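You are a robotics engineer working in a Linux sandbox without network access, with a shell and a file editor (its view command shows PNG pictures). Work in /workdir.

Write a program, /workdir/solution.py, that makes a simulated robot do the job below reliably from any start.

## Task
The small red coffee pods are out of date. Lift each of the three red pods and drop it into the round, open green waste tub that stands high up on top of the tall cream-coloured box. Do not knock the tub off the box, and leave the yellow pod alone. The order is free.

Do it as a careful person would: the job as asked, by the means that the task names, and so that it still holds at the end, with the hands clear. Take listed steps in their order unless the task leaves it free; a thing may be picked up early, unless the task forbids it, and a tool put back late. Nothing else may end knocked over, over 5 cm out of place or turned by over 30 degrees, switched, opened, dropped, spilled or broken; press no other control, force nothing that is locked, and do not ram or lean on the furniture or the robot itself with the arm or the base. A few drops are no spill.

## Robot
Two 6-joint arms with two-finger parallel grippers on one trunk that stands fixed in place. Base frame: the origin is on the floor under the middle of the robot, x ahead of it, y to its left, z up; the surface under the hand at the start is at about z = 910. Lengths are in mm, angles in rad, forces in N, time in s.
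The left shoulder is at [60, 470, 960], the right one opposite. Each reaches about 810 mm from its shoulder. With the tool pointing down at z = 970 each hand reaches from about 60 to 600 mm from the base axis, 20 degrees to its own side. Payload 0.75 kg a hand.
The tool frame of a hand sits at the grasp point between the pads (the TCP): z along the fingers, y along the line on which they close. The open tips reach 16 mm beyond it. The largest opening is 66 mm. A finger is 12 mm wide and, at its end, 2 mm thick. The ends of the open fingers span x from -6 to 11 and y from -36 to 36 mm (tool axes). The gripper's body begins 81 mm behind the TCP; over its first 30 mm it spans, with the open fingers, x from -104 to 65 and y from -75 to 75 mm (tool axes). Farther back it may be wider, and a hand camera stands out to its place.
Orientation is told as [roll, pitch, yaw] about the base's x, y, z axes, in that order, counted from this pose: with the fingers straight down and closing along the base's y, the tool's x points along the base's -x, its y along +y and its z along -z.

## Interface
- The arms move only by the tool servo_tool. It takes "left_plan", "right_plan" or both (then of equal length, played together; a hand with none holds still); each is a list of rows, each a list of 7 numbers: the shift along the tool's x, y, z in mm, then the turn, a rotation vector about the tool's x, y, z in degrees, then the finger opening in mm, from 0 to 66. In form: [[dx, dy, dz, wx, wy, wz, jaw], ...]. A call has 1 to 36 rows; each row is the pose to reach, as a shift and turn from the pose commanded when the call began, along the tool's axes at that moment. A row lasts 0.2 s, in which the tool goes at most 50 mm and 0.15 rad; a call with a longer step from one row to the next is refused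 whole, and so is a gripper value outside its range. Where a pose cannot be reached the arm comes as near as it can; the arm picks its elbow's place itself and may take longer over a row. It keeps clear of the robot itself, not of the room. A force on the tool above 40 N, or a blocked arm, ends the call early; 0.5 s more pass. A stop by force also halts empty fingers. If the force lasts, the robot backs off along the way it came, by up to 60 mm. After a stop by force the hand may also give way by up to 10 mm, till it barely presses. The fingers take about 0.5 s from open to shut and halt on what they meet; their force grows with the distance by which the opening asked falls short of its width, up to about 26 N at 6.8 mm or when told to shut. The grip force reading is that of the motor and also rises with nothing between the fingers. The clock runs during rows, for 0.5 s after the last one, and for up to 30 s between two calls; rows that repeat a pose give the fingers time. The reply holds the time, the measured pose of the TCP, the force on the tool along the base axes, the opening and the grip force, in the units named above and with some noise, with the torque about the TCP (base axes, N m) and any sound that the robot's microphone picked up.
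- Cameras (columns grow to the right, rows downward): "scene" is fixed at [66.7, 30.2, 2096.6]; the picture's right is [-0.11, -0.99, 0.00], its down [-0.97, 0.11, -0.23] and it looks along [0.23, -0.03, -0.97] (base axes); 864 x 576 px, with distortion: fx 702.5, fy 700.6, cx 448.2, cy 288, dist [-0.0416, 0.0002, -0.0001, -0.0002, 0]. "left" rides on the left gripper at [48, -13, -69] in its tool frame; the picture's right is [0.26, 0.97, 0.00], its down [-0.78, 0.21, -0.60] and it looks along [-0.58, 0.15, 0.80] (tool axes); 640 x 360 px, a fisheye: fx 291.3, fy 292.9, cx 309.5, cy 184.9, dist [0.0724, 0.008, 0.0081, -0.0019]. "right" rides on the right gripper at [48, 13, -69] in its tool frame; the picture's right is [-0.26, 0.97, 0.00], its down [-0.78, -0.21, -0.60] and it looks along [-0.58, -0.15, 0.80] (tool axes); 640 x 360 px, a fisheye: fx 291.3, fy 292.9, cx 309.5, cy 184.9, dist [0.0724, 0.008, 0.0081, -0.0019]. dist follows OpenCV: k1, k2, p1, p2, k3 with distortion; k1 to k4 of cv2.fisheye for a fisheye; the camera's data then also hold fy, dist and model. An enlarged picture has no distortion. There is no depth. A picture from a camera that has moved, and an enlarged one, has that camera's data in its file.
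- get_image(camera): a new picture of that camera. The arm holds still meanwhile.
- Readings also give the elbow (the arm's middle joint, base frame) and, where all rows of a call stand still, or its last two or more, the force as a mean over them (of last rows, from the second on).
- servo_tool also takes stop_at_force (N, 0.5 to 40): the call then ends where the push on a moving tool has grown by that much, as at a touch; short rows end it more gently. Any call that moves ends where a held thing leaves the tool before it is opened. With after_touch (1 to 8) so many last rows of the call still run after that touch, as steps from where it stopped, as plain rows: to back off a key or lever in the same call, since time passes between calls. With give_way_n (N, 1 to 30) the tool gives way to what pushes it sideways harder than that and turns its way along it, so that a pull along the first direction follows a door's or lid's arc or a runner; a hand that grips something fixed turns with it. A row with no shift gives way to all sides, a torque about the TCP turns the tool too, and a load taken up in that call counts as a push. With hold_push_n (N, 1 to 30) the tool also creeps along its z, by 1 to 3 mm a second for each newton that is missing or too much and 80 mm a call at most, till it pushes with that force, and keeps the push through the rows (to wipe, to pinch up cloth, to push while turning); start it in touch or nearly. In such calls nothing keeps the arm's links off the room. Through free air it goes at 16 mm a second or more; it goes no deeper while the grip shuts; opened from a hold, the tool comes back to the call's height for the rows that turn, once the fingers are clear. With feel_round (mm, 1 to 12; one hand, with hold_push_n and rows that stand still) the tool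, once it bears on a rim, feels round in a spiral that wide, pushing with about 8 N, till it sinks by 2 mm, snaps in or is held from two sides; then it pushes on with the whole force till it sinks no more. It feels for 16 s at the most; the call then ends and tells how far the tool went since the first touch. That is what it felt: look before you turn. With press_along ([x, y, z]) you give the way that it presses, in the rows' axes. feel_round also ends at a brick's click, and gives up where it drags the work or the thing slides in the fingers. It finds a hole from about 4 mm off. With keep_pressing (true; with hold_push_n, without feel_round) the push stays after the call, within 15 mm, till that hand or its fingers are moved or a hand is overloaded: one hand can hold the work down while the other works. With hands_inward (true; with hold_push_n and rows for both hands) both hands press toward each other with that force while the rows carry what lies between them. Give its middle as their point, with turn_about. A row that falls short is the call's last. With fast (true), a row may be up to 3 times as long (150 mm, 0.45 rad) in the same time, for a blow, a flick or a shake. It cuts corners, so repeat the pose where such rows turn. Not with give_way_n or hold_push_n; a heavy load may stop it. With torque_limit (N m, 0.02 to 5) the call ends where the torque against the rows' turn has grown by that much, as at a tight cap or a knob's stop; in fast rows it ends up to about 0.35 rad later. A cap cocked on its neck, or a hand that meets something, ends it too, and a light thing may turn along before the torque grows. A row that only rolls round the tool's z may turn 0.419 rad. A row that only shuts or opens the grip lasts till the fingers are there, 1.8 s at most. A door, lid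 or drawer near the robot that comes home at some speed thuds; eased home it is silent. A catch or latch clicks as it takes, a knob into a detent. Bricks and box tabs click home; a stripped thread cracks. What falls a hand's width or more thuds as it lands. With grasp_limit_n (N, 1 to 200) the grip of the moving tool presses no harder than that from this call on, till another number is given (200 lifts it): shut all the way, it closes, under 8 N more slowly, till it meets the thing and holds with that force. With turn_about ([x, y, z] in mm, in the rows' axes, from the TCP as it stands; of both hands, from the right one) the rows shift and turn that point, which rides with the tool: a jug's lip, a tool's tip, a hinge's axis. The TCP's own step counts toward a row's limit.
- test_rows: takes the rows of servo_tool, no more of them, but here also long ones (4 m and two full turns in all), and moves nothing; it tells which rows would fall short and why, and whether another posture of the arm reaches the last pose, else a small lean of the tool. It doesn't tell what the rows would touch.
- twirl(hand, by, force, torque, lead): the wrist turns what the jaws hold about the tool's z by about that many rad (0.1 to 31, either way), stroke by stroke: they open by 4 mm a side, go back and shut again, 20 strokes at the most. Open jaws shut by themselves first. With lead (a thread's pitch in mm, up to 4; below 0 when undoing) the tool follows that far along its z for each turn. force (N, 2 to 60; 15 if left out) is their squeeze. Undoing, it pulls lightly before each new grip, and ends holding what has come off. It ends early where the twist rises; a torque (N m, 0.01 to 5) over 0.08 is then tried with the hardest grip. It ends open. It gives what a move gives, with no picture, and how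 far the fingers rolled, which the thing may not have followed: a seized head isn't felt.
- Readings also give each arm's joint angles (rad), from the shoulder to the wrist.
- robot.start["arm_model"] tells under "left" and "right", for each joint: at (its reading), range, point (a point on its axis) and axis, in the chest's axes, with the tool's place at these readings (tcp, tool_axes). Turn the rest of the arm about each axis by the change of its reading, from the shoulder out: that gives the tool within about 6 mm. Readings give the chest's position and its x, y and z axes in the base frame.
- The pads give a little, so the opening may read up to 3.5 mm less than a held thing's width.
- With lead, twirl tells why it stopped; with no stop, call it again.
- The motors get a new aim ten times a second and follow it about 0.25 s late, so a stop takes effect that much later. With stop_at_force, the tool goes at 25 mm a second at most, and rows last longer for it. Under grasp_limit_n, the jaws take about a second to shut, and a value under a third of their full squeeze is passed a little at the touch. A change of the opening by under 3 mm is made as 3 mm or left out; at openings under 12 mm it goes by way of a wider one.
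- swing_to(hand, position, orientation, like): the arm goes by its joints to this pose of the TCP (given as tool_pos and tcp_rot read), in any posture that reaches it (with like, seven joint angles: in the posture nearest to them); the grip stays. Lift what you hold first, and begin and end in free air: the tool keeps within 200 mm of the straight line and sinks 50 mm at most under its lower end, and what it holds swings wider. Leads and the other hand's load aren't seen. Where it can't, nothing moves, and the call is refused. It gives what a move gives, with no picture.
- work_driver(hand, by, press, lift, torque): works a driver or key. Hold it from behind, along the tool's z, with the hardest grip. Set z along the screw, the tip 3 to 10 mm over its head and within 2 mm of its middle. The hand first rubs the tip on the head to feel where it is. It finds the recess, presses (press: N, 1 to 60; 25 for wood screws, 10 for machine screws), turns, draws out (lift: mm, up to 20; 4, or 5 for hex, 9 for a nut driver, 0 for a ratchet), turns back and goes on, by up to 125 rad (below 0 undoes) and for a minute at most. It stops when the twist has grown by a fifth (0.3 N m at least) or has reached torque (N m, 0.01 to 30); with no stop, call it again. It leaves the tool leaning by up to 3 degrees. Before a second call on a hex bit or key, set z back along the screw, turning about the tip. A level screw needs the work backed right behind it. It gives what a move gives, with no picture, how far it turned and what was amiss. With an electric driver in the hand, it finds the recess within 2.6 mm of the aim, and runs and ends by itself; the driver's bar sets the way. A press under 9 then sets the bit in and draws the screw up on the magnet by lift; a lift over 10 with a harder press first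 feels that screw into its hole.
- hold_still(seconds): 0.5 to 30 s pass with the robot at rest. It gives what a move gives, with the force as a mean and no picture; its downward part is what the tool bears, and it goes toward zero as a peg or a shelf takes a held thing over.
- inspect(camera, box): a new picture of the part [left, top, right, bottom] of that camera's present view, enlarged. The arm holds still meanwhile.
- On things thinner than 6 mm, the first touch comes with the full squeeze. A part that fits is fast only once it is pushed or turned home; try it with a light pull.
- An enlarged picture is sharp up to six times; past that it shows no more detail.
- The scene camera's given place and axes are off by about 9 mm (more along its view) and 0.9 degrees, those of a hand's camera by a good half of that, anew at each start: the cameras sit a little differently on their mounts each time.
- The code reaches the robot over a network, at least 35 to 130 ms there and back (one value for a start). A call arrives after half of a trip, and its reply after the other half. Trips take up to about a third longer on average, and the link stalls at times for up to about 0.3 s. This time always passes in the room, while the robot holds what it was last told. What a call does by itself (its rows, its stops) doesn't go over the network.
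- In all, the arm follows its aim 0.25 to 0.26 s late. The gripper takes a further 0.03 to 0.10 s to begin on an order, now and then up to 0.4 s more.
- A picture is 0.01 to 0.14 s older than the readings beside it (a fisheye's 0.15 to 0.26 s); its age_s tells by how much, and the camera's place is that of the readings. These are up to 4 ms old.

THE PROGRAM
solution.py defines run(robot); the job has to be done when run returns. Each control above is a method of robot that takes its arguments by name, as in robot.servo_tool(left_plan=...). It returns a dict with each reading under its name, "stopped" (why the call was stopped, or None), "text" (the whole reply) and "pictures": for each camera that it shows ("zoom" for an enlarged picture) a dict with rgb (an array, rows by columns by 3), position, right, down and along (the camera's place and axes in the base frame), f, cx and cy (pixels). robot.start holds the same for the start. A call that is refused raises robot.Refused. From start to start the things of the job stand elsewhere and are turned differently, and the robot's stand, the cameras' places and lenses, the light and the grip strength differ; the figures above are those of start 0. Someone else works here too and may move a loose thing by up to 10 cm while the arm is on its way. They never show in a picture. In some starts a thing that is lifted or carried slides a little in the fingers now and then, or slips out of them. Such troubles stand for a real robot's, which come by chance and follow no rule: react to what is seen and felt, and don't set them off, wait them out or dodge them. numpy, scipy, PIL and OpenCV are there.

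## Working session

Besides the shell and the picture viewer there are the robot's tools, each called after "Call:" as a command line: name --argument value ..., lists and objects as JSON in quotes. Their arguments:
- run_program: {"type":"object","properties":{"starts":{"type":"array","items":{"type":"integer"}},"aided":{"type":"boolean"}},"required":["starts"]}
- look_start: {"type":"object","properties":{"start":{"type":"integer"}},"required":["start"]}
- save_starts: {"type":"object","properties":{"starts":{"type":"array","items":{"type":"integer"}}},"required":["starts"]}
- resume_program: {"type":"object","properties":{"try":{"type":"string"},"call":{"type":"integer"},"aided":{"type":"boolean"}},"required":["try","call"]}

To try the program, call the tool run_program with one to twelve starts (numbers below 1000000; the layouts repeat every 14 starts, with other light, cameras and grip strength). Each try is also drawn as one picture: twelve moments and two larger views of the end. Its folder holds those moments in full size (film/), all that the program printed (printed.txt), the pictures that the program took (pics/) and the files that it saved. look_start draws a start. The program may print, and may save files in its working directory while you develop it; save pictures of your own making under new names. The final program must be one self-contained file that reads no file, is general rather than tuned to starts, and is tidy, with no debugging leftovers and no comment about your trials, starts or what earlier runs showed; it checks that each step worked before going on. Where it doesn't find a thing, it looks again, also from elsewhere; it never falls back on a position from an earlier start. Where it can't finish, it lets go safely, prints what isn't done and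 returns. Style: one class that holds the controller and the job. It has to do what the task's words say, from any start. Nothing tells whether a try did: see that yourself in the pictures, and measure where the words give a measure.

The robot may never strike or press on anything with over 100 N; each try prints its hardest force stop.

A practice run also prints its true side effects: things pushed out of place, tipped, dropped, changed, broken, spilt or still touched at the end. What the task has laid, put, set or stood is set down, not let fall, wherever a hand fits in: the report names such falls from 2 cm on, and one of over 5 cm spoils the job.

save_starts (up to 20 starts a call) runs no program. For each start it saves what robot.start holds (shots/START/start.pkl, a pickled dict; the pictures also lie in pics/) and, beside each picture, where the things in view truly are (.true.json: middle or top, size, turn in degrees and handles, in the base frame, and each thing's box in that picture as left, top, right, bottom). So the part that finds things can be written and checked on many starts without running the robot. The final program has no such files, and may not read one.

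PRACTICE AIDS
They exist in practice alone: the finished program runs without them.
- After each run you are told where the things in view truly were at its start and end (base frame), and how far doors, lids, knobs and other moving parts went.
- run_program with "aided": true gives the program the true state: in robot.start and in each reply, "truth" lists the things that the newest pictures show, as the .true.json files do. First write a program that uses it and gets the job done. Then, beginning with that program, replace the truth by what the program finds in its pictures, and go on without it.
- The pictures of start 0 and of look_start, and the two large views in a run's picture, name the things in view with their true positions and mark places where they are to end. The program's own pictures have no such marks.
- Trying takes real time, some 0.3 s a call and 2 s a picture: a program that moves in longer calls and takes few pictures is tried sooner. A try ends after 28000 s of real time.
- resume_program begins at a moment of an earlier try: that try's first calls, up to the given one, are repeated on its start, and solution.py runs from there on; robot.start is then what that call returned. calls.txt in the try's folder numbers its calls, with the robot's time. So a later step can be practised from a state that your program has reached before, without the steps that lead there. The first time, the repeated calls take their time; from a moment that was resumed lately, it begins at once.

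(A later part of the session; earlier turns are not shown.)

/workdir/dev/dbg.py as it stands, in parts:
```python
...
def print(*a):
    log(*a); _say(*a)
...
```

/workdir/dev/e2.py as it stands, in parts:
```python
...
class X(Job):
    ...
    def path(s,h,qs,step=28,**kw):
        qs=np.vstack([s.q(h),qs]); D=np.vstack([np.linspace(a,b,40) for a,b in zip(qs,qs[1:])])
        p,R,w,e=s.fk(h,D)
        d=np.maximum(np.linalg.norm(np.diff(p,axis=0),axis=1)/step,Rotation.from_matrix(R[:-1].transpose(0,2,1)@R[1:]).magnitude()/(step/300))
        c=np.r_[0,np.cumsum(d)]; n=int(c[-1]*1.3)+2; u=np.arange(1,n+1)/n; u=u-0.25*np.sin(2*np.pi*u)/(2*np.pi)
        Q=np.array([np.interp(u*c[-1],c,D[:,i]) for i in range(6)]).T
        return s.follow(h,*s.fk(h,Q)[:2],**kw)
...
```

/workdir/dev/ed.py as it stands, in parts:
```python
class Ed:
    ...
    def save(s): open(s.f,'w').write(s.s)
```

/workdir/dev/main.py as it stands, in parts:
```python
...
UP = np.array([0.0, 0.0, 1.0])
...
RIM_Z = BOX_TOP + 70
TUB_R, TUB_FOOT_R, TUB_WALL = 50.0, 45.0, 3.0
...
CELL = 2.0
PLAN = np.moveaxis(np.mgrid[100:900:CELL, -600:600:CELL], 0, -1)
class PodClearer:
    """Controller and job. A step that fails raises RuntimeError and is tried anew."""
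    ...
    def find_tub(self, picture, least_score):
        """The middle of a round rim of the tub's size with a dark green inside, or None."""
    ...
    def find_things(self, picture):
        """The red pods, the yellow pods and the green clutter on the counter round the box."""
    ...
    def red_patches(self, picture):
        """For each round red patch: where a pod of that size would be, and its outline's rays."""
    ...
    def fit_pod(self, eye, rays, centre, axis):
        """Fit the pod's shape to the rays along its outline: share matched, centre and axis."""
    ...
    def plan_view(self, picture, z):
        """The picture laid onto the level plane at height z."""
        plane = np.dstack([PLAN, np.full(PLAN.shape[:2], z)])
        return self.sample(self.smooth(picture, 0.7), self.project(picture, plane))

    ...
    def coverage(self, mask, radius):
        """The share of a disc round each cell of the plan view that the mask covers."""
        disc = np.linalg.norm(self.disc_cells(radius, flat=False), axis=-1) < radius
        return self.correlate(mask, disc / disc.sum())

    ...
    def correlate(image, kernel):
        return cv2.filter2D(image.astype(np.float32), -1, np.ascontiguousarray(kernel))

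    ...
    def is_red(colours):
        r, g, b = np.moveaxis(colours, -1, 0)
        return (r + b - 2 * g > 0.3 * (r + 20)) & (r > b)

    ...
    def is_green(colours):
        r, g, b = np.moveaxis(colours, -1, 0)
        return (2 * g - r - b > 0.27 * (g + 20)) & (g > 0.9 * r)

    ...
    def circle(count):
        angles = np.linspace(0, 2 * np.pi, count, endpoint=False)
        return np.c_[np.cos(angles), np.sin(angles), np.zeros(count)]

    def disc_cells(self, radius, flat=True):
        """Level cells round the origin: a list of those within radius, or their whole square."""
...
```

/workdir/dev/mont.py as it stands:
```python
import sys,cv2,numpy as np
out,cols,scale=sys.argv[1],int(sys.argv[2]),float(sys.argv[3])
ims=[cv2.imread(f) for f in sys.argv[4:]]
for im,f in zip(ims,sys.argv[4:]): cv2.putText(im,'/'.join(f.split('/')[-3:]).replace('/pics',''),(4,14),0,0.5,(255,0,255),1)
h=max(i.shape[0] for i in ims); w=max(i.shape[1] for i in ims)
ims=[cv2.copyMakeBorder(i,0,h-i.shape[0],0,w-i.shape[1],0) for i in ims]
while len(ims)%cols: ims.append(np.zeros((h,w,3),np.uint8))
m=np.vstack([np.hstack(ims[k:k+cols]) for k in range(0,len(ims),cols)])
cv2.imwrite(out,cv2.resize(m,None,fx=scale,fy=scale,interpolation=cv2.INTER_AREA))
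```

```bash
cd /workdir && ls runs/012_start200 runs/012_start200/pics | head -120 && cat runs/012_start200/calls.txt | cut -c1-150 | head -150
```

```text
runs/012_start200:
calls.txt
film
film.png
pics
printed.txt
solution.py

runs/012_start200/pics:
000_left.json
000_left.png
000_right.json
000_right.png
000_scene.json
000_scene.png
001_scene.json
001_scene.png
004_zoom.json
004_zoom.png
005_scene.json
005_scene.png
007_zoom.json
007_zoom.png
010_zoom.json
010_zoom.png
024_left.json
024_left.png
033_scene.json
033_scene.png
036_zoom.json
036_zoom.png
037_scene.json
037_scene.png
039_zoom.json
039_zoom.png
042_scene.json
042_scene.png
045_zoom.json
045_zoom.png
046_scene.json
046_scene.png
048_zoom.json
048_zoom.png
051_zoom.json
051_zoom.png
059_left.json
059_left.png
068_scene.json
068_scene.png
070_scene.json
070_scene.png
071_left.json
071_left.png
075_scene.json
075_scene.png
076_right.json
076_right.png
080_zoom.json
080_zoom.png
082_scene.json
082_scene.png
084_scene.json
084_scene.png
085_left.json
085_left.png
089_scene.json
089_scene.png
090_right.json
090_right.png
094_zoom.json
094_zoom.png
096_scene.json
096_scene.png
098_scene.json
098_scene.png
099_left.json
099_left.png
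102_scene.json
102_scene.png
103_right.json
103_right.png
107_zoom.json
107_zoom.png
109_scene.json
109_scene.png
111_scene.json
111_scene.png
112_left.json
112_left.png
115_scene.json
115_scene.png
116_right.json
116_right.png
119_zoom.json
119_zoom.png
122_scene.json
122_scene.png
124_scene.json
124_scene.png
125_left.json
125_left.png
128_scene.json
128_scene.png
129_right.json
129_right.png
132_zoom.json
132_zoom.png
135_scene.json
135_scene.png
137_scene.json
137_scene.png
138_left.json
138_left.png
141_scene.json
141_scene.png
142_right.json
142_right.png
145_zoom.json
145_zoom.png
148_scene.json
1 0.1 s get_image
2 6.1 s servo_tool
3 6.3 s inspect
4 6.6 s get_image
5 9.6 s servo_tool
6 9.7 s inspect
7 11.9 s servo_tool
8 12.0 s inspect
9 13.8 s servo_tool
10 15.3 s servo_tool
11 16.7 s servo_tool
12 18.1 s servo_tool
13 19.5 s servo_tool
14 23.1 s servo_tool
15 25.6 s servo_tool
16 29.9 s servo_tool
17 31.7 s servo_tool
18 33.8 s servo_tool
19 33.9 s get_image
20 37.4 s servo_tool
21 40.3 s servo_tool
22 42.0 s servo_tool
23 45.1 s servo_tool
24 50.8 s servo_tool
25 50.9 s get_image
26 57.1 s servo_tool
27 57.3 s inspect
28 57.6 s get_image
29 60.5 s servo_tool
30 60.6 s inspect
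31 67.3 s servo_tool
32 67.4 s get_image
33 73.1 s servo_tool
34 73.2 s inspect
35 73.5 s get_image
36 76.4 s servo_tool
37 76.5 s inspect
38 78.7 s servo_tool
39 78.8 s inspect
40 80.6 s servo_tool
41 83.8 s servo_tool
42 86.4 s servo_tool
43 90.3 s servo_tool
44 92.5 s servo_tool
45 92.7 s get_image
46 96.4 s servo_tool
47 98.0 s servo_tool
48 100.1 s servo_tool
49 103.5 s servo_tool
50 109.2 s servo_tool
51 109.3 s get_image
52 113.4 s servo_tool
53 113.5 s get_image
54 113.6 s get_image
55 117.7 s servo_tool
56 121.8 s servo_tool
57 122.0 s get_image
58 122.1 s get_image
59 126.1 s servo_tool
60 132.1 s servo_tool
61 132.2 s inspect
62 138.0 s servo_tool
63 138.1 s get_image
64 142.3 s servo_tool
65 142.4 s get_image
66 142.5 s get_image
67 146.6 s servo_tool
68 150.7 s servo_tool
69 150.8 s get_image
70 151.0 s get_image
71 155.0 s servo_tool
72 161.0 s servo_tool
73 161.1 s inspect
74 166.9 s servo_tool
75 166.9 s get_image
76 171.1 s servo_tool
77 171.2 s get_image
78 171.3 s get_image
79 175.3 s servo_tool
80 179.5 s servo_tool
81 179.6 s get_image
82 179.7 s get_image
83 183.8 s servo_tool
84 190.2 s servo_tool
85 190.3 s inspect
86 196.8 s servo_tool
87 196.9 s get_image
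88 201.1 s servo_tool
89 201.2 s get_image
90 201.4 s get_image
91 205.4 s servo_tool
92 209.6 s servo_tool
93 209.7 s get_image
94 209.8 s get_image
95 213.8 s servo_tool
96 219.9 s servo_tool
97 220.0 s inspect
98 226.0 s servo_tool
99 226.1 s get_image
100 230.2 s servo_tool
101 230.3 s get_image
102 230.4 s get_image
103 234.5 s servo_tool
104 238.7 s servo_tool
105 238.8 s get_image
106 238.9 s get_image
107 243.1 s servo_tool
108 249.9 s servo_tool
109 250.0 s inspect
110 256.6 s servo_tool
111 256.8 s get_image
112 261.0 s servo_tool
113 261.1 s get_image
114 261.2 s get_image
115 265.2 s servo_tool
116 269.5 s servo_tool
117 269.6 s get_image
118 269.7 s get_image
119 273.7 s servo_tool
120 279.8 s servo_tool
121 279.9 s inspect
122 286.1 s servo_tool
123 286.2 s get_image
124 290.3 s servo_tool
125 290.4 s get_image
126 290.5 s get_image
127 294.5 s servo_tool
128 298.8 s servo_tool
129 298.9 s get_image
130 299.0 s get_image
131 303.1 s servo_tool
132 308.5 s servo_tool
133 308.8 s get_image
134 313.8 s servo_tool
135 320.4 s servo_tool
136 320.5 s inspect
137 326.9 s servo_tool
138 327.1 s get_image
139 331.2 s servo_tool
140 331.3 s get_image
141 331.4 s get_image
142 335.5 s servo_tool
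143 339.7 s servo_tool
144 339.8 s get_image
145 339.9 s get_image
146 343.9 s servo_tool
```

View /workdir/runs/012_start200/film.png

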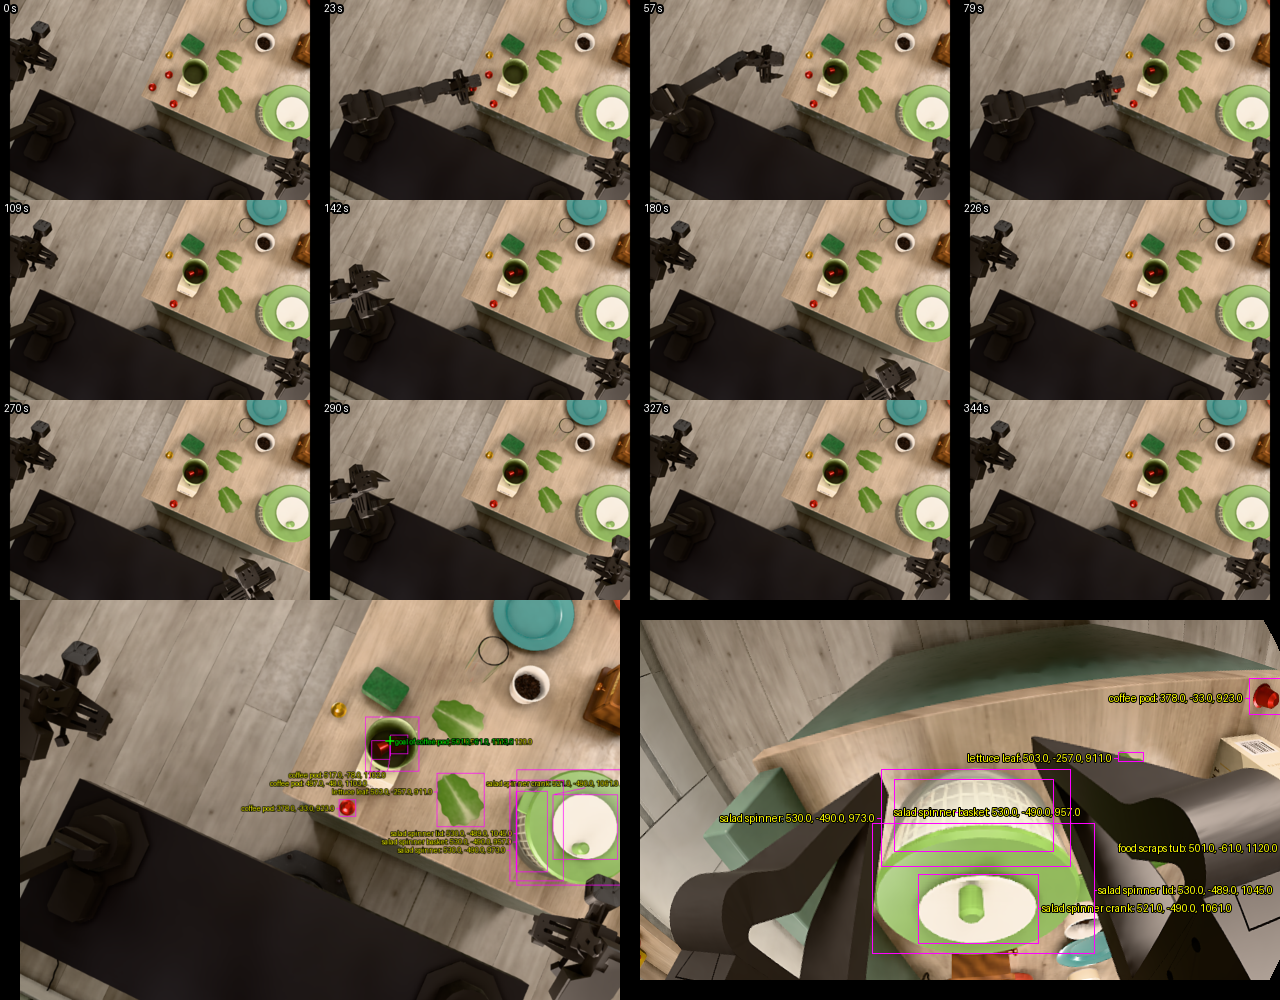

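```bash
cd /workdir && cat dev/ts.py | head -50; cat runs/012_start200/pics/068_scene.json; ls shots | wc -l; ls runs | wc -l
```

```text
import sys,json,pickle,time; sys.path.insert(0,'.')
from solution import *
np.set_printoptions(precision=1,suppress=True,linewidth=220)
class Rb:
    Refused=ValueError
    def get_image(s,camera): return s.start
for st in range(int(sys.argv[1]),int(sys.argv[2])):
    rb=Rb(); rb.start=pickle.load(open(f'shots/{st}/start.pkl','rb')); j=PodClearer(rb)
    t=json.load(open(f'shots/{st}/pics/000_scene.true.json'))['things']; tub=np.array([o for o in t if 'scraps tub' in o['name']][0]['centre'][:2])
    pods=[np.array(o['centre'][:2]) for o in t if o['name']=='coffee pod' and np.abs(np.array(o['centre'][:2])-tub-[80,140]).max()>3]
    t0=time.time(); assert j.survey(); t1=time.time(); c=j.choose(); e=j.tub[:2]-tub
    s=''
    for p,w in j.pods:
        d=[np.linalg.norm(p[:2]-q-e) for q in pods]; k=np.argmin(d); s+=f' {(p[:2]-pods[k]-e).round().astype(int)}{"" if w else "?"}'
    th=j.things[len(j.pods):]-[*j.tub[:2],0,910]
    print(st,'%.1f %.1f'%(t1-t0,time.time()-t1),(j.box[:2]-j.tub[:2]).astype(int),np.degrees(j.box[2]).round(),s,c[0],' '.join(str(x.round().astype(int).tolist()).replace(' ','') for x in th))
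{"position": [265.3, -46.1, 2112.9], "right": [0.4203, -0.9074, 0.0], "down": [-0.9035, -0.4186, -0.0922], "along": [0.0837, 0.0388, -0.9957], "f": 757.9, "cx": 448.2, "cy": 288.0, "fy": 755.8, "dist": [-0.0416, 0.0002, -0.0001, -0.0002, 0], "model": "radial", "age_s": 0.061}60
50
```

```bash
cd /workdir && cat > dev/ft.py <<'E'
"""Tub finder on the scene pictures of runs: score at the true tub versus elsewhere."""
import sys,json,glob,os,pickle; sys.path.insert(0,'dev')
from main import *
from PIL import Image
np.set_printoptions(precision=2,suppress=True,linewidth=220)
def load(f):
    d=json.load(open(f[:-4]+'.json'))
    d={k:(np.array(v) if isinstance(v,list) else v) for k,v in d.items()}
    d['rgb']=np.array(Image.open(f).convert('RGB')); return d
J=PodClearer.__new__(PodClearer)
def parts(picture):
    self=J
    view = self.plan_view(picture, RIM_Z)
    gx, gy = np.gradient(np.log(np.nan_to_num(view) + 30), axis=(0, 1))
    edges = ((gx + 1j * gy) ** 2).sum(-1)
    edges /= np.abs(edges) + 0.06 ** 2
    cells = self.disc_cells(TUB_R + 6, flat=False) @ [1, 1j, 0]
    band = np.exp(-((np.abs(cells) - TUB_R + 1) / 2.5) ** 2)
    band = band / band.sum() * np.exp(2j * np.angle(cells))
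    rim = self.correlate(edges.real, band.real) + self.correlate(edges.imag, band.imag)
    green = self.coverage(self.is_green(view) | self.is_red(view), TUB_R - 5)
    dark = self.coverage(view[..., 1] < 90, TUB_R - 5)
    return rim,green,dark,view
if __name__=='__main__':
  for r in sys.argv[1:]:
    for f in sorted(glob.glob(r+'/pics/*_scene.png'))[:14]:
        rim,green,dark,view=parts(load(f))
        s=rim*green*np.minimum(dark/0.3,1); b=np.unravel_index(s.argmax(),s.shape)
        far=np.linalg.norm(PLAN-PLAN[b],axis=-1)>40
        b2=np.unravel_index((s*far).argmax(),s.shape)
        print(f[5:],PLAN[b],'%.2f rim %.2f green %.2f dark %.2f | second %.2f'%(s[b],rim[b],green[b],dark[b],s[b2]),PLAN[b2])
E
python3 dev/ft.py runs/012_start200 runs/012_start210 runs/012_start208
```

```text
012_start200/pics/000_scene.png [490. -64.] 0.73 rim 0.73 green 1.00 dark 0.84 | second 0.12 [450. -68.]
012_start200/pics/001_scene.png [490. -64.] 0.73 rim 0.73 green 1.00 dark 0.85 | second 0.11 [450. -68.]
012_start200/pics/005_scene.png [490. -64.] 0.73 rim 0.73 green 1.00 dark 0.85 | second 0.11 [450. -68.]
012_start200/pics/033_scene.png [490. -64.] 0.62 rim 0.74 green 0.84 dark 0.86 | second 0.08 [450. -58.]
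012_start200/pics/037_scene.png [490. -64.] 0.63 rim 0.74 green 0.85 dark 0.86 | second 0.08 [450. -66.]
012_start200/pics/042_scene.png [490. -64.] 0.62 rim 0.74 green 0.84 dark 0.86 | second 0.08 [450. -54.]
012_start200/pics/046_scene.png [490. -64.] 0.63 rim 0.74 green 0.85 dark 0.86 | second 0.08 [450. -58.]
012_start200/pics/068_scene.png [490. -64.] 0.47 rim 0.73 green 0.64 dark 0.87 | second 0.07 [ 800. -184.]
012_start200/pics/070_scene.png [490. -64.] 0.48 rim 0.74 green 0.65 dark 0.87 | second 0.07 [ 800. -184.]
012_start200/pics/075_scene.png [490. -64.] 0.49 rim 0.73 green 0.66 dark 0.87 | second 0.07 [ 800. -184.]
012_start200/pics/082_scene.png [490. -64.] 0.50 rim 0.74 green 0.68 dark 0.87 | second 0.07 [ 800. -184.]
012_start200/pics/084_scene.png [490. -64.] 0.48 rim 0.73 green 0.65 dark 0.87 | second 0.07 [ 800. -184.]
012_start200/pics/089_scene.png [490. -64.] 0.49 rim 0.74 green 0.67 dark 0.87 | second 0.07 [ 800. -184.]
012_start200/pics/096_scene.png [490. -64.] 0.48 rim 0.73 green 0.66 dark 0.87 | second 0.07 [ 800. -184.]
012_start210/pics/000_scene.png [380.  -8.] 0.65 rim 0.65 green 0.99 dark 0.68 | second 0.33 [ 822. -392.]
012_start210/pics/001_scene.png [380.  -8.] 0.65 rim 0.66 green 0.99 dark 0.68 | second 0.33 [ 822. -394.]
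012_start210/pics/004_scene.png [380.  -8.] 0.66 rim 0.66 green 0.99 dark 0.68 | second 0.33 [ 822. -392.]
012_start210/pics/009_scene.png [380.  -8.] 0.65 rim 0.66 green 0.99 dark 0.68 | second 0.34 [ 822. -392.]
012_start210/pics/013_scene.png [380.  -8.] 0.66 rim 0.66 green 0.99 dark 0.68 | second 0.33 [ 822. -392.]
012_start210/pics/034_scene.png [380.  -8.] 0.54 rim 0.65 green 0.82 dark 0.69 | second 0.34 [ 822. -392.]
012_start210/pics/038_scene.png [380.  -8.] 0.54 rim 0.64 green 0.85 dark 0.69 | second 0.33 [ 820. -390.]
012_start210/pics/060_scene.png [382.  -8.] 0.51 rim 0.64 green 0.79 dark 0.67 | second 0.33 [ 820. -392.]
012_start210/pics/064_scene.png [382.  -8.] 0.51 rim 0.64 green 0.79 dark 0.66 | second 0.34 [ 822. -392.]
012_start210/pics/085_scene.png [382.  -8.] 0.49 rim 0.65 green 0.75 dark 0.68 | second 0.32 [ 822. -394.]
012_start210/pics/087_scene.png [382.  -8.] 0.48 rim 0.65 green 0.75 dark 0.68 | second 0.33 [ 822. -392.]
012_start210/pics/092_scene.png [382.  -8.] 0.48 rim 0.65 green 0.75 dark 0.68 | second 0.33 [ 820. -392.]
012_start208/pics/000_scene.png [526. -16.] 0.75 rim 0.75 green 1.00 dark 0.78 | second 0.26 [578.  60.]
012_start208/pics/001_scene.png [526. -16.] 0.75 rim 0.75 green 1.00 dark 0.78 | second 0.25 [580.  60.]
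012_start208/pics/005_scene.png [526. -16.] 0.74 rim 0.74 green 1.00 dark 0.78 | second 0.30 [580.  60.]
012_start208/pics/029_scene.png [528. -16.] 0.71 rim 0.77 green 0.93 dark 0.77 | second 0.26 [578.  62.]
012_start208/pics/033_scene.png [528. -16.] 0.71 rim 0.77 green 0.93 dark 0.78 | second 0.28 [580.  60.]
012_start208/pics/038_scene.png [528. -16.] 0.71 rim 0.76 green 0.93 dark 0.77 | second 0.25 [580.  60.]
012_start208/pics/042_scene.png [528. -16.] 0.72 rim 0.77 green 0.93 dark 0.77 | second 0.35 [578.  62.]
012_start208/pics/055_scene.png [528. -16.] 0.71 rim 0.76 green 0.92 dark 0.77 | second 0.28 [578.  60.]
012_start208/pics/059_scene.png [528. -16.] 0.71 rim 0.76 green 0.93 dark 0.78 | second 0.33 [578.  62.]
012_start208/pics/080_scene.png [528. -16.] 0.64 rim 0.75 green 0.85 dark 0.80 | second 0.28 [578.  60.]
012_start208/pics/085_scene.png [528. -16.] 0.64 rim 0.76 green 0.85 dark 0.80 | second 0.26 [580.  60.]
012_start208/pics/090_scene.png [528. -16.] 0.63 rim 0.75 green 0.84 dark 0.80 | second 0.26 [578.  60.]
012_start208/pics/095_scene.png [528. -16.] 0.65 rim 0.75 green 0.86 dark 0.80 | second 0.27 [578.  60.]
012_start208/pics/100_scene.png [528. -16.] 0.65 rim 0.75 green 0.86 dark 0.80 | second 0.28 [578.  60.]
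```

```bash
cd /workdir && cat > dev/ft2.py <<'E'
import sys; sys.path.insert(0,'dev')
from ft import *
import re
# one row per picture: true tub located by the first picture of the run
dirs=sorted(glob.glob('runs/01[012]*')+glob.glob('runs/007*'))+sorted(glob.glob('shots/*'))
out=[]
for r in dirs:
    fs=sorted(glob.glob(r+'/pics/*_scene.png'))
    if not fs: continue
    fs=sorted(set([fs[0],fs[len(fs)//2],fs[-1]]))
    ref=None
    for f in fs:
        rim,green,dark,view=parts(load(f))
        if ref is None:
            s=rim*green*np.minimum(dark/0.3,1); ref=PLAN[np.unravel_index(s.argmax(),s.shape)]
        out.append((f,ref,rim.astype(np.float16),view.astype(np.float16)))
pickle.dump(out,open('dev/tubs.pkl','wb')); print(len(out))
tiles=[]
for f,ref,rim,view in out:
    if 'runs' in f and '000_' not in f:
        i,j=((ref-PLAN[0,0])/CELL).astype(int); tiles.append(np.nan_to_num(view[i-32:i+32,j-32:j+32].astype(np.float32)))
tiles=tiles[1::2][:50]
while len(tiles)%10: tiles.append(tiles[0]*0)
m=np.vstack([np.hstack(tiles[k:k+10]) for k in range(0,len(tiles),10)])
Image.fromarray(m.astype(np.uint8)).resize((m.shape[1]*2,m.shape[0]*2),Image.BICUBIC).save('dev/tubs.png')
E
time python3 dev/ft2.py
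```

```text
186
real	0m21.544s
user	0m19.601s
sys	0m2.082s
```

View /workdir/dev/tubs.png

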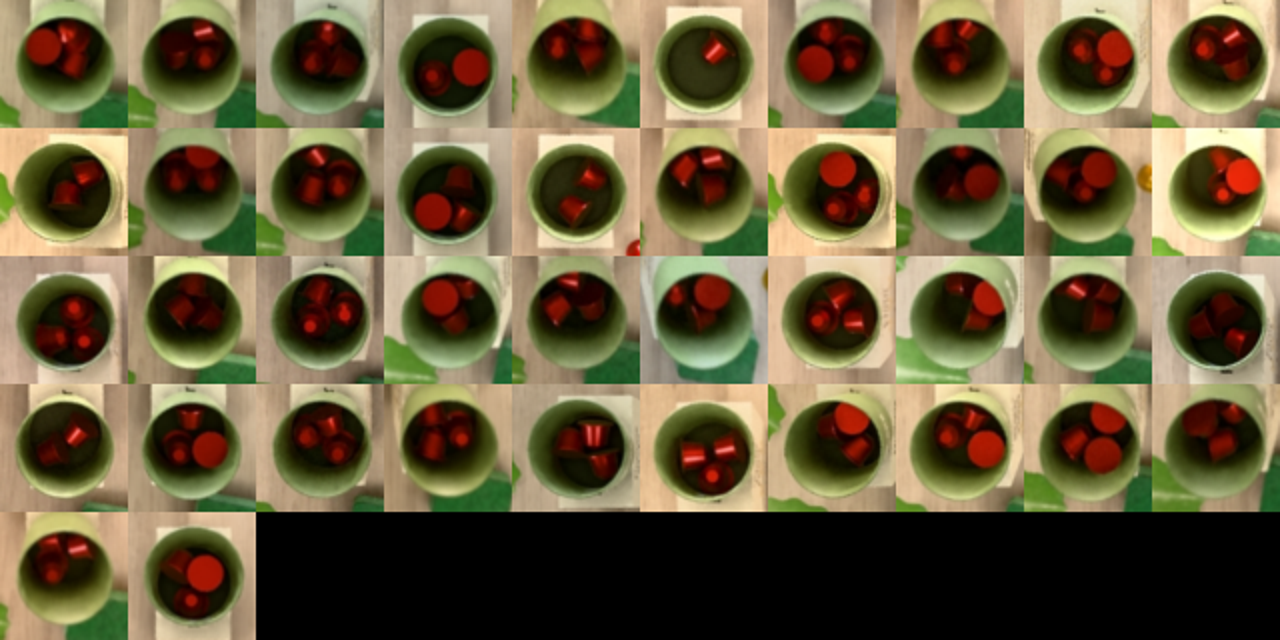

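```bash
cd /workdir && cat > dev/ft3.py <<'E'
import sys; sys.path.insert(0,'dev')
from ft import *
out=pickle.load(open('dev/tubs.pkl','rb'))
res={}
for f,ref,rim,view in out:
    rim=rim.astype(np.float32); view=view.astype(np.float32)
    g=J.is_green(view); r=J.is_red(view)
    cov=lambda m:J.coverage(m,TUB_R-5)
    dark=cov(view[...,1]<90); G=cov(g)
    near=np.linalg.norm(PLAN-ref,axis=-1)
    cands={'old':rim*cov(g|r)*np.minimum(dark/0.3,1)}
    for t in (40,55):
        ins=cov(g|r|(view[...,1]<t))
        for gm in (0.2,0.3):
            cands[f'd{t}g{gm}']=rim*ins*np.minimum(dark/0.3,1)*np.minimum(G/gm,1)
    for k,s in cands.items():
        o=s*(near>40); b=np.unravel_index(o.argmax(),o.shape)
        res.setdefault(k,[]).append((s[near<5].max(),o.max(),G[near<1].max(),f,PLAN[b]-ref))
for k,v in res.items():
    a=sorted(v,key=lambda x:x[0])[:5]; b=sorted(v,key=lambda x:-x[1])[:5]
    print(k,'lowest true',[('%.2f'%x[0],x[3][5:-10].replace('/pics','')) for x in a]); print('   highest false',[('%.2f'%x[1],x[3][5:-10].replace('/pics',''),x[4].tolist()) for x in b])
print(sorted(round(float(x[2]),2) for x in v)[:10])
E
python3 dev/ft3.py
```

```text
old lowest true [('0.48', '012_start200/102'), ('0.48', '012_start200/170'), ('0.48', '012_start210/092'), ('0.54', '011_start110/082'), ('0.54', '012_start210/038')]
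   highest false [('0.36', '/37/000', [404.0, -302.0]), ('0.35', '012_start206/022', [464.0, -252.0]), ('0.34', '/41/000', [418.0, -320.0]), ('0.33', '012_start210/000', [442.0, -384.0]), ('0.33', '012_start206/000', [464.0, -252.0])]
d40g0.2 lowest true [('0.63', '/56/000'), ('0.64', '012_start210/038'), ('0.64', '012_start210/092'), ('0.64', '/36/000'), ('0.65', '012_start210/000')]
   highest false [('0.36', '/37/000', [-40.0, 2.0]), ('0.33', '/47/000', [78.0, 92.0]), ('0.33', '/53/000', [-270.0, 34.0]), ('0.32', '/28/000', [-40.0, -2.0]), ('0.32', '/7/000', [-38.0, -16.0])]
d40g0.3 lowest true [('0.63', '/56/000'), ('0.64', '012_start210/038'), ('0.64', '012_start210/092'), ('0.64', '/36/000'), ('0.65', '012_start210/000')]
   highest false [('0.36', '/37/000', [-40.0, 2.0]), ('0.33', '/47/000', [78.0, 92.0]), ('0.33', '/53/000', [-270.0, 34.0]), ('0.32', '/28/000', [-40.0, -2.0]), ('0.32', '/7/000', [-38.0, -16.0])]
d55g0.2 lowest true [('0.63', '/56/000'), ('0.64', '/36/000'), ('0.64', '012_start210/038'), ('0.65', '012_start210/000'), ('0.65', '012_start210/092')]
   highest false [('0.36', '/37/000', [-40.0, 2.0]), ('0.35', '/6/000', [-242.0, 104.0]), ('0.34', '/47/000', [78.0, 92.0]), ('0.33', '/53/000', [-270.0, 34.0]), ('0.32', '/28/000', [-40.0, -2.0])]
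d55g0.3 lowest true [('0.63', '/56/000'), ('0.64', '/36/000'), ('0.64', '012_start210/038'), ('0.65', '012_start210/000'), ('0.65', '012_start210/092')]
   highest false [('0.36', '/37/000', [-40.0, 2.0]), ('0.34', '/47/000', [78.0, 92.0]), ('0.33', '/6/000', [-242.0, 104.0]), ('0.33', '/53/000', [-270.0, 34.0]), ('0.32', '/28/000', [-40.0, -2.0])]
[0.36, 0.37, 0.38, 0.4, 0.42, 0.42, 0.43, 0.43, 0.44, 0.44]
```

```bash
cd /workdir && python3 dev/mont.py dev/m.png 3 0.7 runs/012_start200/pics/{071_left,076_right,080_zoom,085_left,090_right,094_zoom}.png; cat runs/012_start208/printed.txt | head -30; ls runs/012_start208/pics/*.png | xargs -n1 basename | tr '\n' ' '
```

```text
Pod 1 is in the tub.
Looking again: the hand camera shows no red pod near the expected place
Looking again: stopped in row 6 (left hand): the held thing left the tool; the commanded pose is now the measured one
Pod 2 is in the tub.
Looking again: the pod is not where it was
Looking again: the pod is not where it was
Looking again: the pod is not where it was
Looking again: the pod is not where it was
Looking again: stopped in row 9 (left hand): the held thing left the tool; the commanded pose is now the measured one
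Looking again: the pod is not where it was
Looking again: the pod is not where it was
Looking again: the pod is not where it was
Pod 3 is in the tub.
Done: the three red pods are in the tub.
000_left.png 000_right.png 000_scene.png 001_scene.png 004_zoom.png 005_scene.png 007_zoom.png 009_zoom.png 019_left.png 029_scene.png 032_zoom.png 033_scene.png 035_zoom.png 038_scene.png 041_zoom.png 042_scene.png 044_zoom.png 047_zoom.png 055_scene.png 058_zoom.png 059_scene.png 061_zoom.png 064_zoom.png 072_left.png 080_scene.png 083_zoom.png 085_scene.png 087_zoom.png 090_scene.png 092_zoom.png 095_scene.png 097_zoom.png 100_scene.png 102_zoom.png 103_scene.png 105_zoom.png 107_zoom.png 116_scene.png 118_zoom.png 121_scene.png 123_zoom.png 126_scene.png 128_zoom.png 130_scene.png 132_zoom.png 133_scene.png 135_zoom.png 137_zoom.png 144_left.png 151_scene.png 
```

View /workdir/dev/m.png

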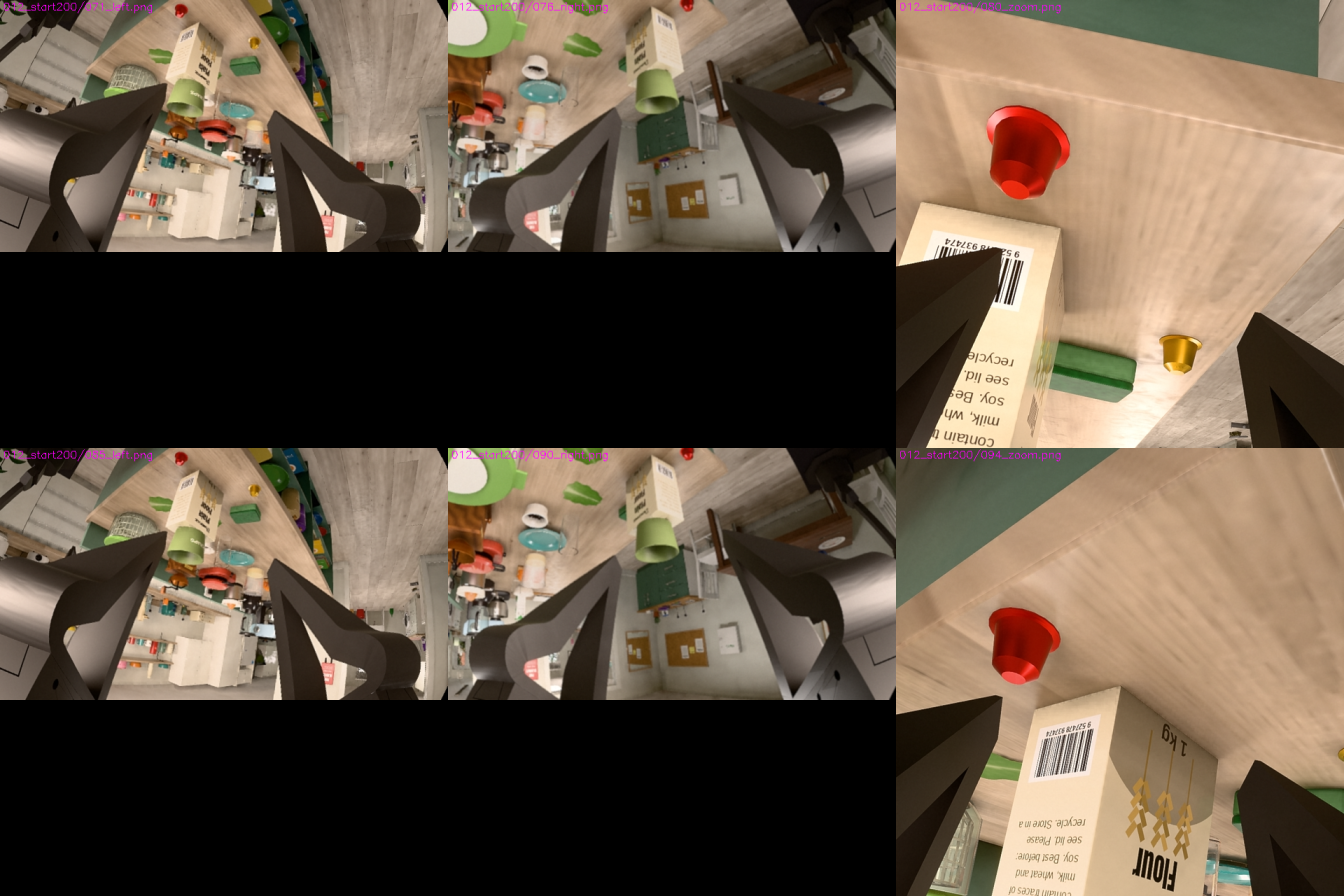

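```bash
cd /workdir && cat > dev/t1.py <<'E'
import sys; sys.path.insert(0,'dev')
from ft import *
for f in ['runs/012_start200/pics/071_left.png','runs/012_start200/pics/076_right.png']+sorted(glob.glob('runs/012_start210/pics/0[89]*_[lr]*.png')):
    p=load(f); rim,green,dark,view=parts(p); s=rim*green*np.minimum(dark/0.3,1); b=np.unravel_index(s.argmax(),s.shape)
    J.tub=np.r_[PLAN[b],RIM_Z]
    print(f,p['position'],p['along'],PLAN[b],s[b],[(x[0].round(),x[1]) for x in J.find_things(p)[0]])
E
python3 dev/t1.py; python3 dev/mont.py dev/m.png 4 0.5 runs/012_start208/pics/{083,087,092,097,102,105,107,118,123,128,132,135}_zoom.png
```

```text
runs/012_start200/pics/071_left.png [ 183.3  332.1 1344.6] [ 0.7  -0.64 -0.3 ] [ 646. -102.] 0.38289434 [(array([363., -27., 926.]), np.False_), (array([767., 140., 926.]), np.False_), (array([731., 162., 926.]), np.False_), (array([820., 126., 926.]), np.False_), (array([373., -48., 926.]), np.False_)]
runs/012_start200/pics/076_right.png [ 182.5 -332.4 1342.7] [ 0.71  0.64 -0.27] [520. -38.] 0.49290827 [(array([389.,   1., 926.]), np.True_)]
runs/012_start210/pics/088_left.png [ 180.5  330.9 1349. ] [ 0.73 -0.6  -0.32] [ 662. -104.] 0.414619 [(array([754., 205., 926.]), np.False_), (array([716., 217., 926.]), np.False_), (array([790., 199., 926.]), np.False_)]
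runs/012_start210/pics/093_right.png [ 182.5 -333.3 1347.4] [ 0.71  0.64 -0.29] [398. -10.] 0.28898066 []
```

View /workdir/dev/m.png

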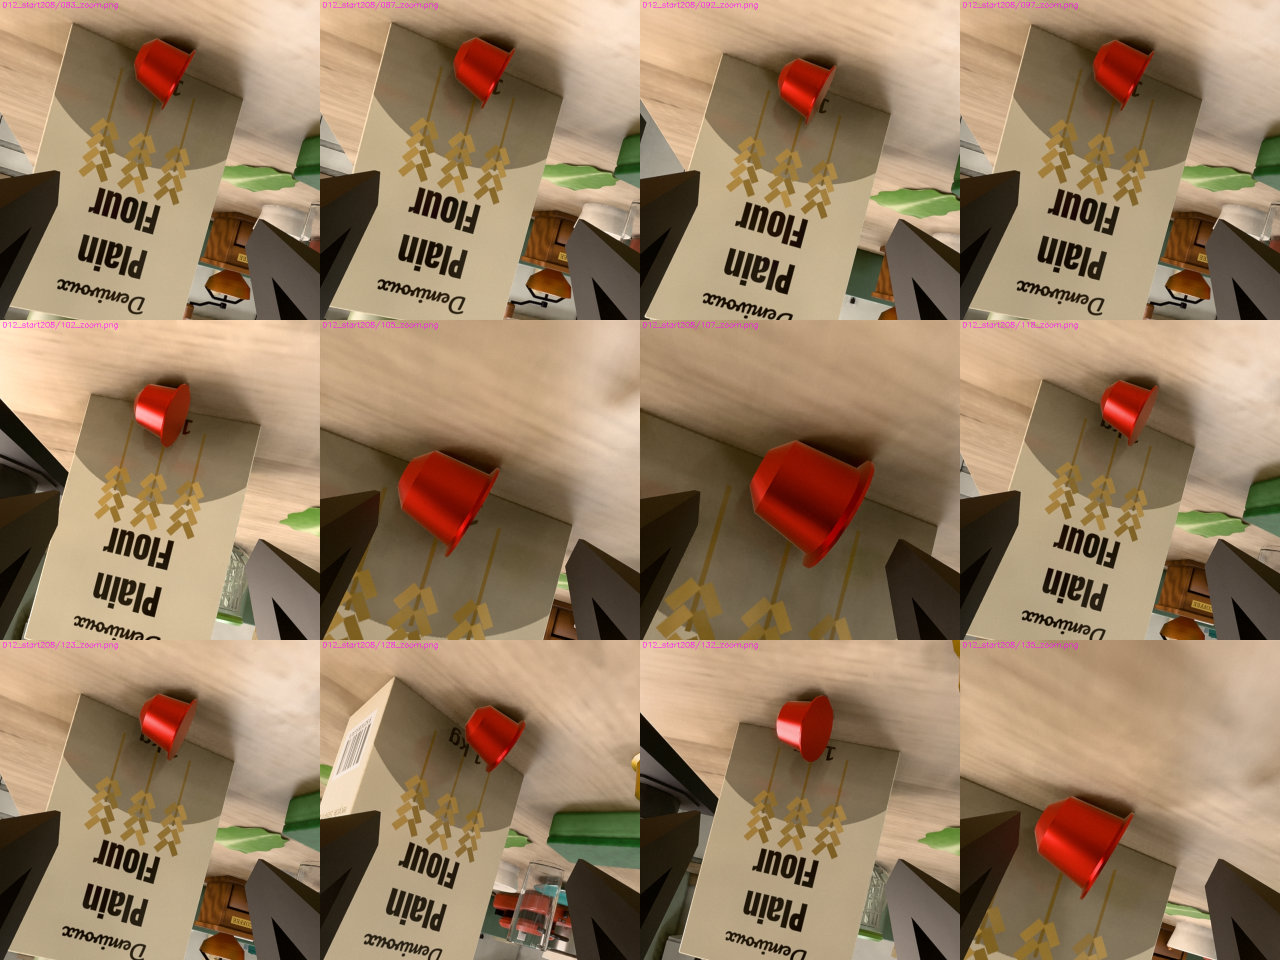

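```bash
cd /workdir && cat > dev/t2.py <<'E'
import sys; sys.path.insert(0,'dev')
from ft import *
r='runs/012_start208/pics/'
for n in ('001','029','038','055','080','085','116'):
    p=load(r+n+'_scene.png'); J.tub=J.find_tub(p,0.4); print(n,J.tub,[(x[0].round(),bool(x[1])) for x in J.find_things(p)[0]])
for n in '004 007 009 032 035 041 058 061 083 087 092 097 102 105 107 118 123 128 132 135 137'.split():
    p=load(r+n+'_zoom.png'); eye=p['position']
    for guess,rays in J.red_patches(p):
        s=''
        fits=[J.fit_pod(eye,rays,guess,a) for a in [UP, *(0.96 * J.circle(8) - 0.28 * UP)]]
        b=max(fits,key=lambda f:f[0])
        print(n,'guess',guess.round(),'up: %.2f'%fits[0][0],fits[0][1].round(),fits[0][2],' best %.2f'%b[0],b[1].round(),b[2],[round(float(f[0]),2) for f in fits])
E
python3 dev/t2.py
```

```text
001 [ 526.  -16. 1155.] [(array([463., 146., 926.]), True), (array([531., 130., 926.]), True), (array([422., -33., 926.]), True)]
029 [ 528.  -16. 1155.] [(array([531., 129., 926.]), True), (array([422., -33., 926.]), True)]
038 [ 528.  -16. 1155.] [(array([437.,  89., 926.]), True), (array([422., -33., 926.]), True)]
055 [ 528.  -16. 1155.] [(array([422., -33., 926.]), True), (array([528.,  46., 926.]), False)]
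080 [ 528.  -16. 1155.] [(array([528.,  46., 926.]), False)]
085 [ 528.  -16. 1155.] [(array([528.,  46., 926.]), False)]
116 [ 528.  -16. 1155.] [(array([527.,  61., 926.]), False)]
004 guess [430. 157. 940.] up: 0.96 [447. 142. 924.] [-0.04 -0.05  1.  ]  best 0.96 [447. 142. 924.] [-0.04 -0.05  1.  ] [0.96, 0.87, 0.35, 0.28, 0.28, 0.3, 0.28, 0.7, 0.5]
004 guess [502. 132. 930.] up: 0.96 [515. 124. 926.] [-0.04 -0.04  1.  ]  best 0.96 [515. 124. 926.] [-0.04 -0.04  1.  ] [0.96, 0.82, 0.47, 0.13, 0.67, 0.77, 0.18, 0.82, 0.72]
007 guess [430. 145. 927.] up: 0.96 [440. 138. 926.] [-0.03 -0.04  1.  ]  best 0.96 [440. 138. 926.] [-0.03 -0.04  1.  ] [0.96, 0.63, 0.33, 0.28, 0.33, 0.75, 0.33, 0.8, 0.63]
007 guess [503. 122. 924.] up: 0.97 [507. 119. 929.] [-0.04 -0.03  1.  ]  best 0.97 [507. 119. 929.] [-0.04 -0.03  1.  ] [0.97, 0.67, 0.18, 0.17, 0.62, 0.62, 0.18, 0.8, 0.65]
007 guess [582.  58. 799.] up: 0.34 [441. 139. 926.] [-0.04 -0.07  1.  ]  best 0.34 [441. 139. 926.] [-0.04 -0.07  1.  ] [0.34, 0.29, 0.08, -0.03, 0.32, 0.33, -0.01, 0.22, 0.3]
007 guess [625.   8. 738.] up: 0.18 [427. 147. 938.] [ 0.07 -0.01  1.  ]  best 0.39 [529.  82. 842.] [ 0.92 -0.34 -0.21] [0.18, 0.24, 0.25, 0.13, 0.26, 0.15, 0.19, 0.29, 0.39]
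007 guess [665.  38. 724.] up: 0.20 [446. 136. 921.] [-0.02 -0.01  1.  ]  best 0.35 [531.  98. 845.] [ 0.89 -0.08 -0.45] [0.2, 0.35, 0.24, 0.17, 0.23, 0.25, 0.24, -0.03, 0.27]
007 guess [723.  25. 824.] up: 0.36 [506. 120. 929.] [-0.04 -0.04  1.  ]  best 0.37 [581.  92. 892.] [ 0.96  0.03 -0.28] [0.36, 0.37, 0.24, -0.02, 0.19, 0.26, -0.02, -0.02, 0.26]
009 guess [431. 141. 921.] up: 0.96 [438. 137. 926.] [-0.03 -0.04  1.  ]  best 0.96 [438. 137. 926.] [-0.03 -0.04  1.  ] [0.96, 0.77, 0.3, 0.3, 0.35, 0.73, 0.28, 0.77, 0.62]
009 guess [502. 119. 923.] up: 0.88 [504. 118. 929.] [-0.04 -0.03  1.  ]  best 0.88 [504. 118. 929.] [-0.04 -0.03  1.  ] [0.88, 0.57, 0.4, 0.25, 0.4, 0.58, 0.1, 0.22, 0.58]
009 guess [507. 101. 882.] up: 0.37 [436. 138. 927.] [-0. -0.  1.]  best 0.52 [470. 117. 903.] [ 0.33 -0.84 -0.42] [0.37, 0.4, 0.22, 0.1, 0.37, 0.1, 0.07, 0.52, 0.42]
009 guess [609.  15. 779.] up: 0.34 [496.  97. 878.] [-0.52  0.04  0.85]  best 0.34 [496.  97. 878.] [-0.52  0.04  0.85] [0.34, 0.29, 0.28, 0.2, -0.05, 0.32, 0.14, 0.2, 0.25]
009 guess [645.  68. 777.] up: 0.29 [501. 115. 883.] [-0.35  0.36  0.87]  best 0.32 [520. 109. 863.] [ 0.59  0.2  -0.79] [0.29, 0.26, 0.32, 0.13, 0.19, 0.25, 0.26, 0.29, 0.29]
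032 guess [496. 137. 933.] up: 0.96 [511. 125. 924.] [-0.03 -0.04  1.  ]  best 0.96 [511. 125. 924.] [-0.03 -0.04  1.  ] [0.96, 0.78, 0.3, 0.3, 0.3, 0.77, 0.27, 0.82, 0.71]
041 guess [406.  94. 929.] up: 0.97 [417.  82. 925.] [-0.05 -0.03  1.  ]  best 0.97 [417.  82. 925.] [-0.05 -0.03  1.  ] [0.97, 0.8, 0.18, 0.72, 0.77, 0.68, 0.25, 0.65, 0.62]
041 guess [ 425. -117.  866.] up: 0.47 [410. -72. 902.] [-0.01 -0.01  1.  ]  best 0.52 [414. -81. 895.] [ 0.31 -0.8   0.52] [0.47, 0.3, 0.28, 0.28, 0.38, 0.37, 0.3, 0.48, 0.52]
058 guess [390. -52. 929.] up: 0.97 [396. -52. 934.] [-0.04  0.03  1.  ]  best 0.97 [396. -52. 934.] [-0.04  0.03  1.  ] [0.97, 0.6, 0.78, 0.18, 0.73, 0.65, 0.72, 0.13, 0.8]
058 guess [640. -41. 846.] up: 0.39 [396. -52. 934.] [-0.02  0.03  1.  ]  best 0.39 [500. -43. 895.] [ 0.9   0.38 -0.21] [0.39, 0.38, 0.39, 0.07, 0.26, 0.38, 0.36, -0.03, 0.29]
061 guess [384. -49. 925.] up: 0.97 [391. -47. 930.] [-0.04  0.02  1.  ]  best 0.97 [391. -47. 930.] [-0.04  0.02  1.  ] [0.97, 0.67, 0.8, 0.17, 0.7, 0.77, 0.73, 0.18, 0.8]
061 guess [484. -32. 898.] up: 0.40 [391. -47. 930.] [0.   0.03 1.  ]  best 0.60 [435. -41. 911.] [-0.93 -0.23  0.28] [0.4, 0.58, 0.55, 0.18, 0.35, 0.59, 0.6, 0.18, 0.54]
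083 guess [491.  55. 909.] up: 0.67 [499.  16. 894.] [-0.03  0.37  0.93]  best 0.80 [504.   7. 879.] [ 0.54 -0.47 -0.7 ] [0.67, 0.13, 0.68, 0.62, 0.72, 0.72, 0.72, 0.7, 0.8]
087 guess [491.  54. 908.] up: 0.40 [492.  49. 911.] [ 0.12 -0.24  0.96]  best 0.80 [504.   6. 878.] [ 0.54 -0.48 -0.69] [0.4, 0.27, 0.58, 0.63, 0.77, 0.77, 0.77, 0.67, 0.8]
092 guess [494.  42. 900.] up: 0.20 [494.  46. 904.] [ 0.02 -0.58  0.82]  best 0.90 [496.  40. 901.] [-0.98  0.01 -0.22] [0.2, 0.17, 0.53, 0.72, 0.9, 0.77, 0.9, 0.83, 0.77]
097 guess [491.  54. 908.] up: 0.68 [499.  16. 894.] [-0.03  0.39  0.92]  best 0.80 [501.  -9. 876.] [ 0.05 -0.99 -0.16] [0.68, 0.27, 0.67, 0.67, 0.67, 0.67, 0.67, 0.8, 0.78]
102 guess [498.  11. 880.] up: 0.60 [502.  36. 904.] [0.38 0.01 0.92]  best 0.78 [500.  27. 897.] [ 0.17 -0.99  0.01] [0.6, 0.28, 0.68, 0.65, 0.17, 0.78, 0.78, 0.78, 0.35]
102 guess [ 472. -178.  786.] up: 0.30 [495. -17. 872.] [-0.08 -0.05  1.  ]  best 0.38 [486. -90. 829.] [ 0.69  0.64 -0.33] [0.3, 0.13, 0.38, 0.25, 0.29, 0.32, 0.32, 0.25, 0.33]
102 guess [ 430. -192.  739.] up: 0.32 [460. -77. 818.] [-0.11 -0.39  0.91]  best 0.58 [ 447. -143.  769.] [ 0.22  0.96 -0.15] [0.32, -0.05, 0.57, 0.58, 0.05, 0.28, 0.53, 0.53, 0.55]
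105 guess [491.  40. 913.] up: 0.10 [488.  55. 919.] [-0.07 -0.4   0.91]  best 0.77 [495.  22. 910.] [ 0.33 -0.9   0.3 ] [0.1, 0.12, 0.58, 0.57, 0.5, 0.5, 0.68, 0.77, 0.77]
107 guess [493.  45. 917.] up: 0.53 [493.  41. 922.] [-0.03  0.02  1.  ]  best 0.91 [491.  46. 917.] [-0.95 -0.08 -0.29] [0.53, 0.17, 0.55, 0.65, 0.89, 0.91, 0.41, 0.72, 0.73]
118 guess [494.  51. 898.] up: 0.35 [495.  51. 899.] [ 0.13 -0.51  0.85]  best 0.83 [495.  57. 903.] [-0.98 -0.14 -0.16] [0.35, 0.13, 0.2, 0.75, 0.33, 0.78, 0.83, 0.68, 0.8]
123 guess [494.  52. 898.] up: 0.38 [494.  55. 901.] [ 0.13 -0.57  0.81]  best 0.82 [496.  55. 902.] [-0.97 -0.15 -0.17] [0.38, 0.12, 0.12, 0.72, 0.33, 0.72, 0.82, 0.68, 0.82]
128 guess [494.  66. 921.] up: 0.67 [509.  46. 912.] [-0.21  0.37  0.9 ]  best 0.90 [496.  61. 918.] [-0.92 -0.26 -0.3 ] [0.67, 0.75, 0.12, 0.67, 0.9, 0.58, 0.46, 0.65, 0.73]
132 guess [500.  42. 889.] up: 0.72 [501.  55. 906.] [0.39 0.02 0.92]  best 0.94 [497.  60. 905.] [-0.92 -0.28 -0.28] [0.72, 0.2, 0.72, 0.73, 0.18, 0.94, 0.94, 0.8, 0.2]
132 guess [ 482. -105.  819.] up: 0.28 [499.  20. 884.] [-0.05 -0.08  1.  ]  best 0.50 [487. -82. 827.] [ 0.19 -0.9  -0.39] [0.28, 0.17, 0.37, 0.48, 0.45, 0.43, 0.27, 0.5, 0.5]
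132 guess [ 431. -171.  745.] up: 0.18 [470. -30. 840.] [-0.13 -0.52  0.84]  best 0.55 [ 456. -106.  791.] [ 0.66 -0.67 -0.32] [0.18, -0.03, 0.17, 0.23, 0.28, 0.3, 0.53, 0.27, 0.55]
135 guess [490.  51. 914.] up: 0.12 [485.  67. 919.] [-0.01 -0.36  0.93]  best 0.82 [488.  59. 917.] [-0.91 -0.28 -0.3 ] [0.12, 0.12, 0.65, 0.67, 0.62, 0.82, 0.82, 0.77, 0.8]
137 guess [491.  59. 918.] up: 0.58 [492.  54. 924.] [-0.19  0.51  0.84]  best 0.94 [489.  60. 919.] [-0.92 -0.26 -0.29] [0.58, 0.2, 0.17, 0.63, 0.75, 0.94, 0.56, 0.78, 0.73]
```

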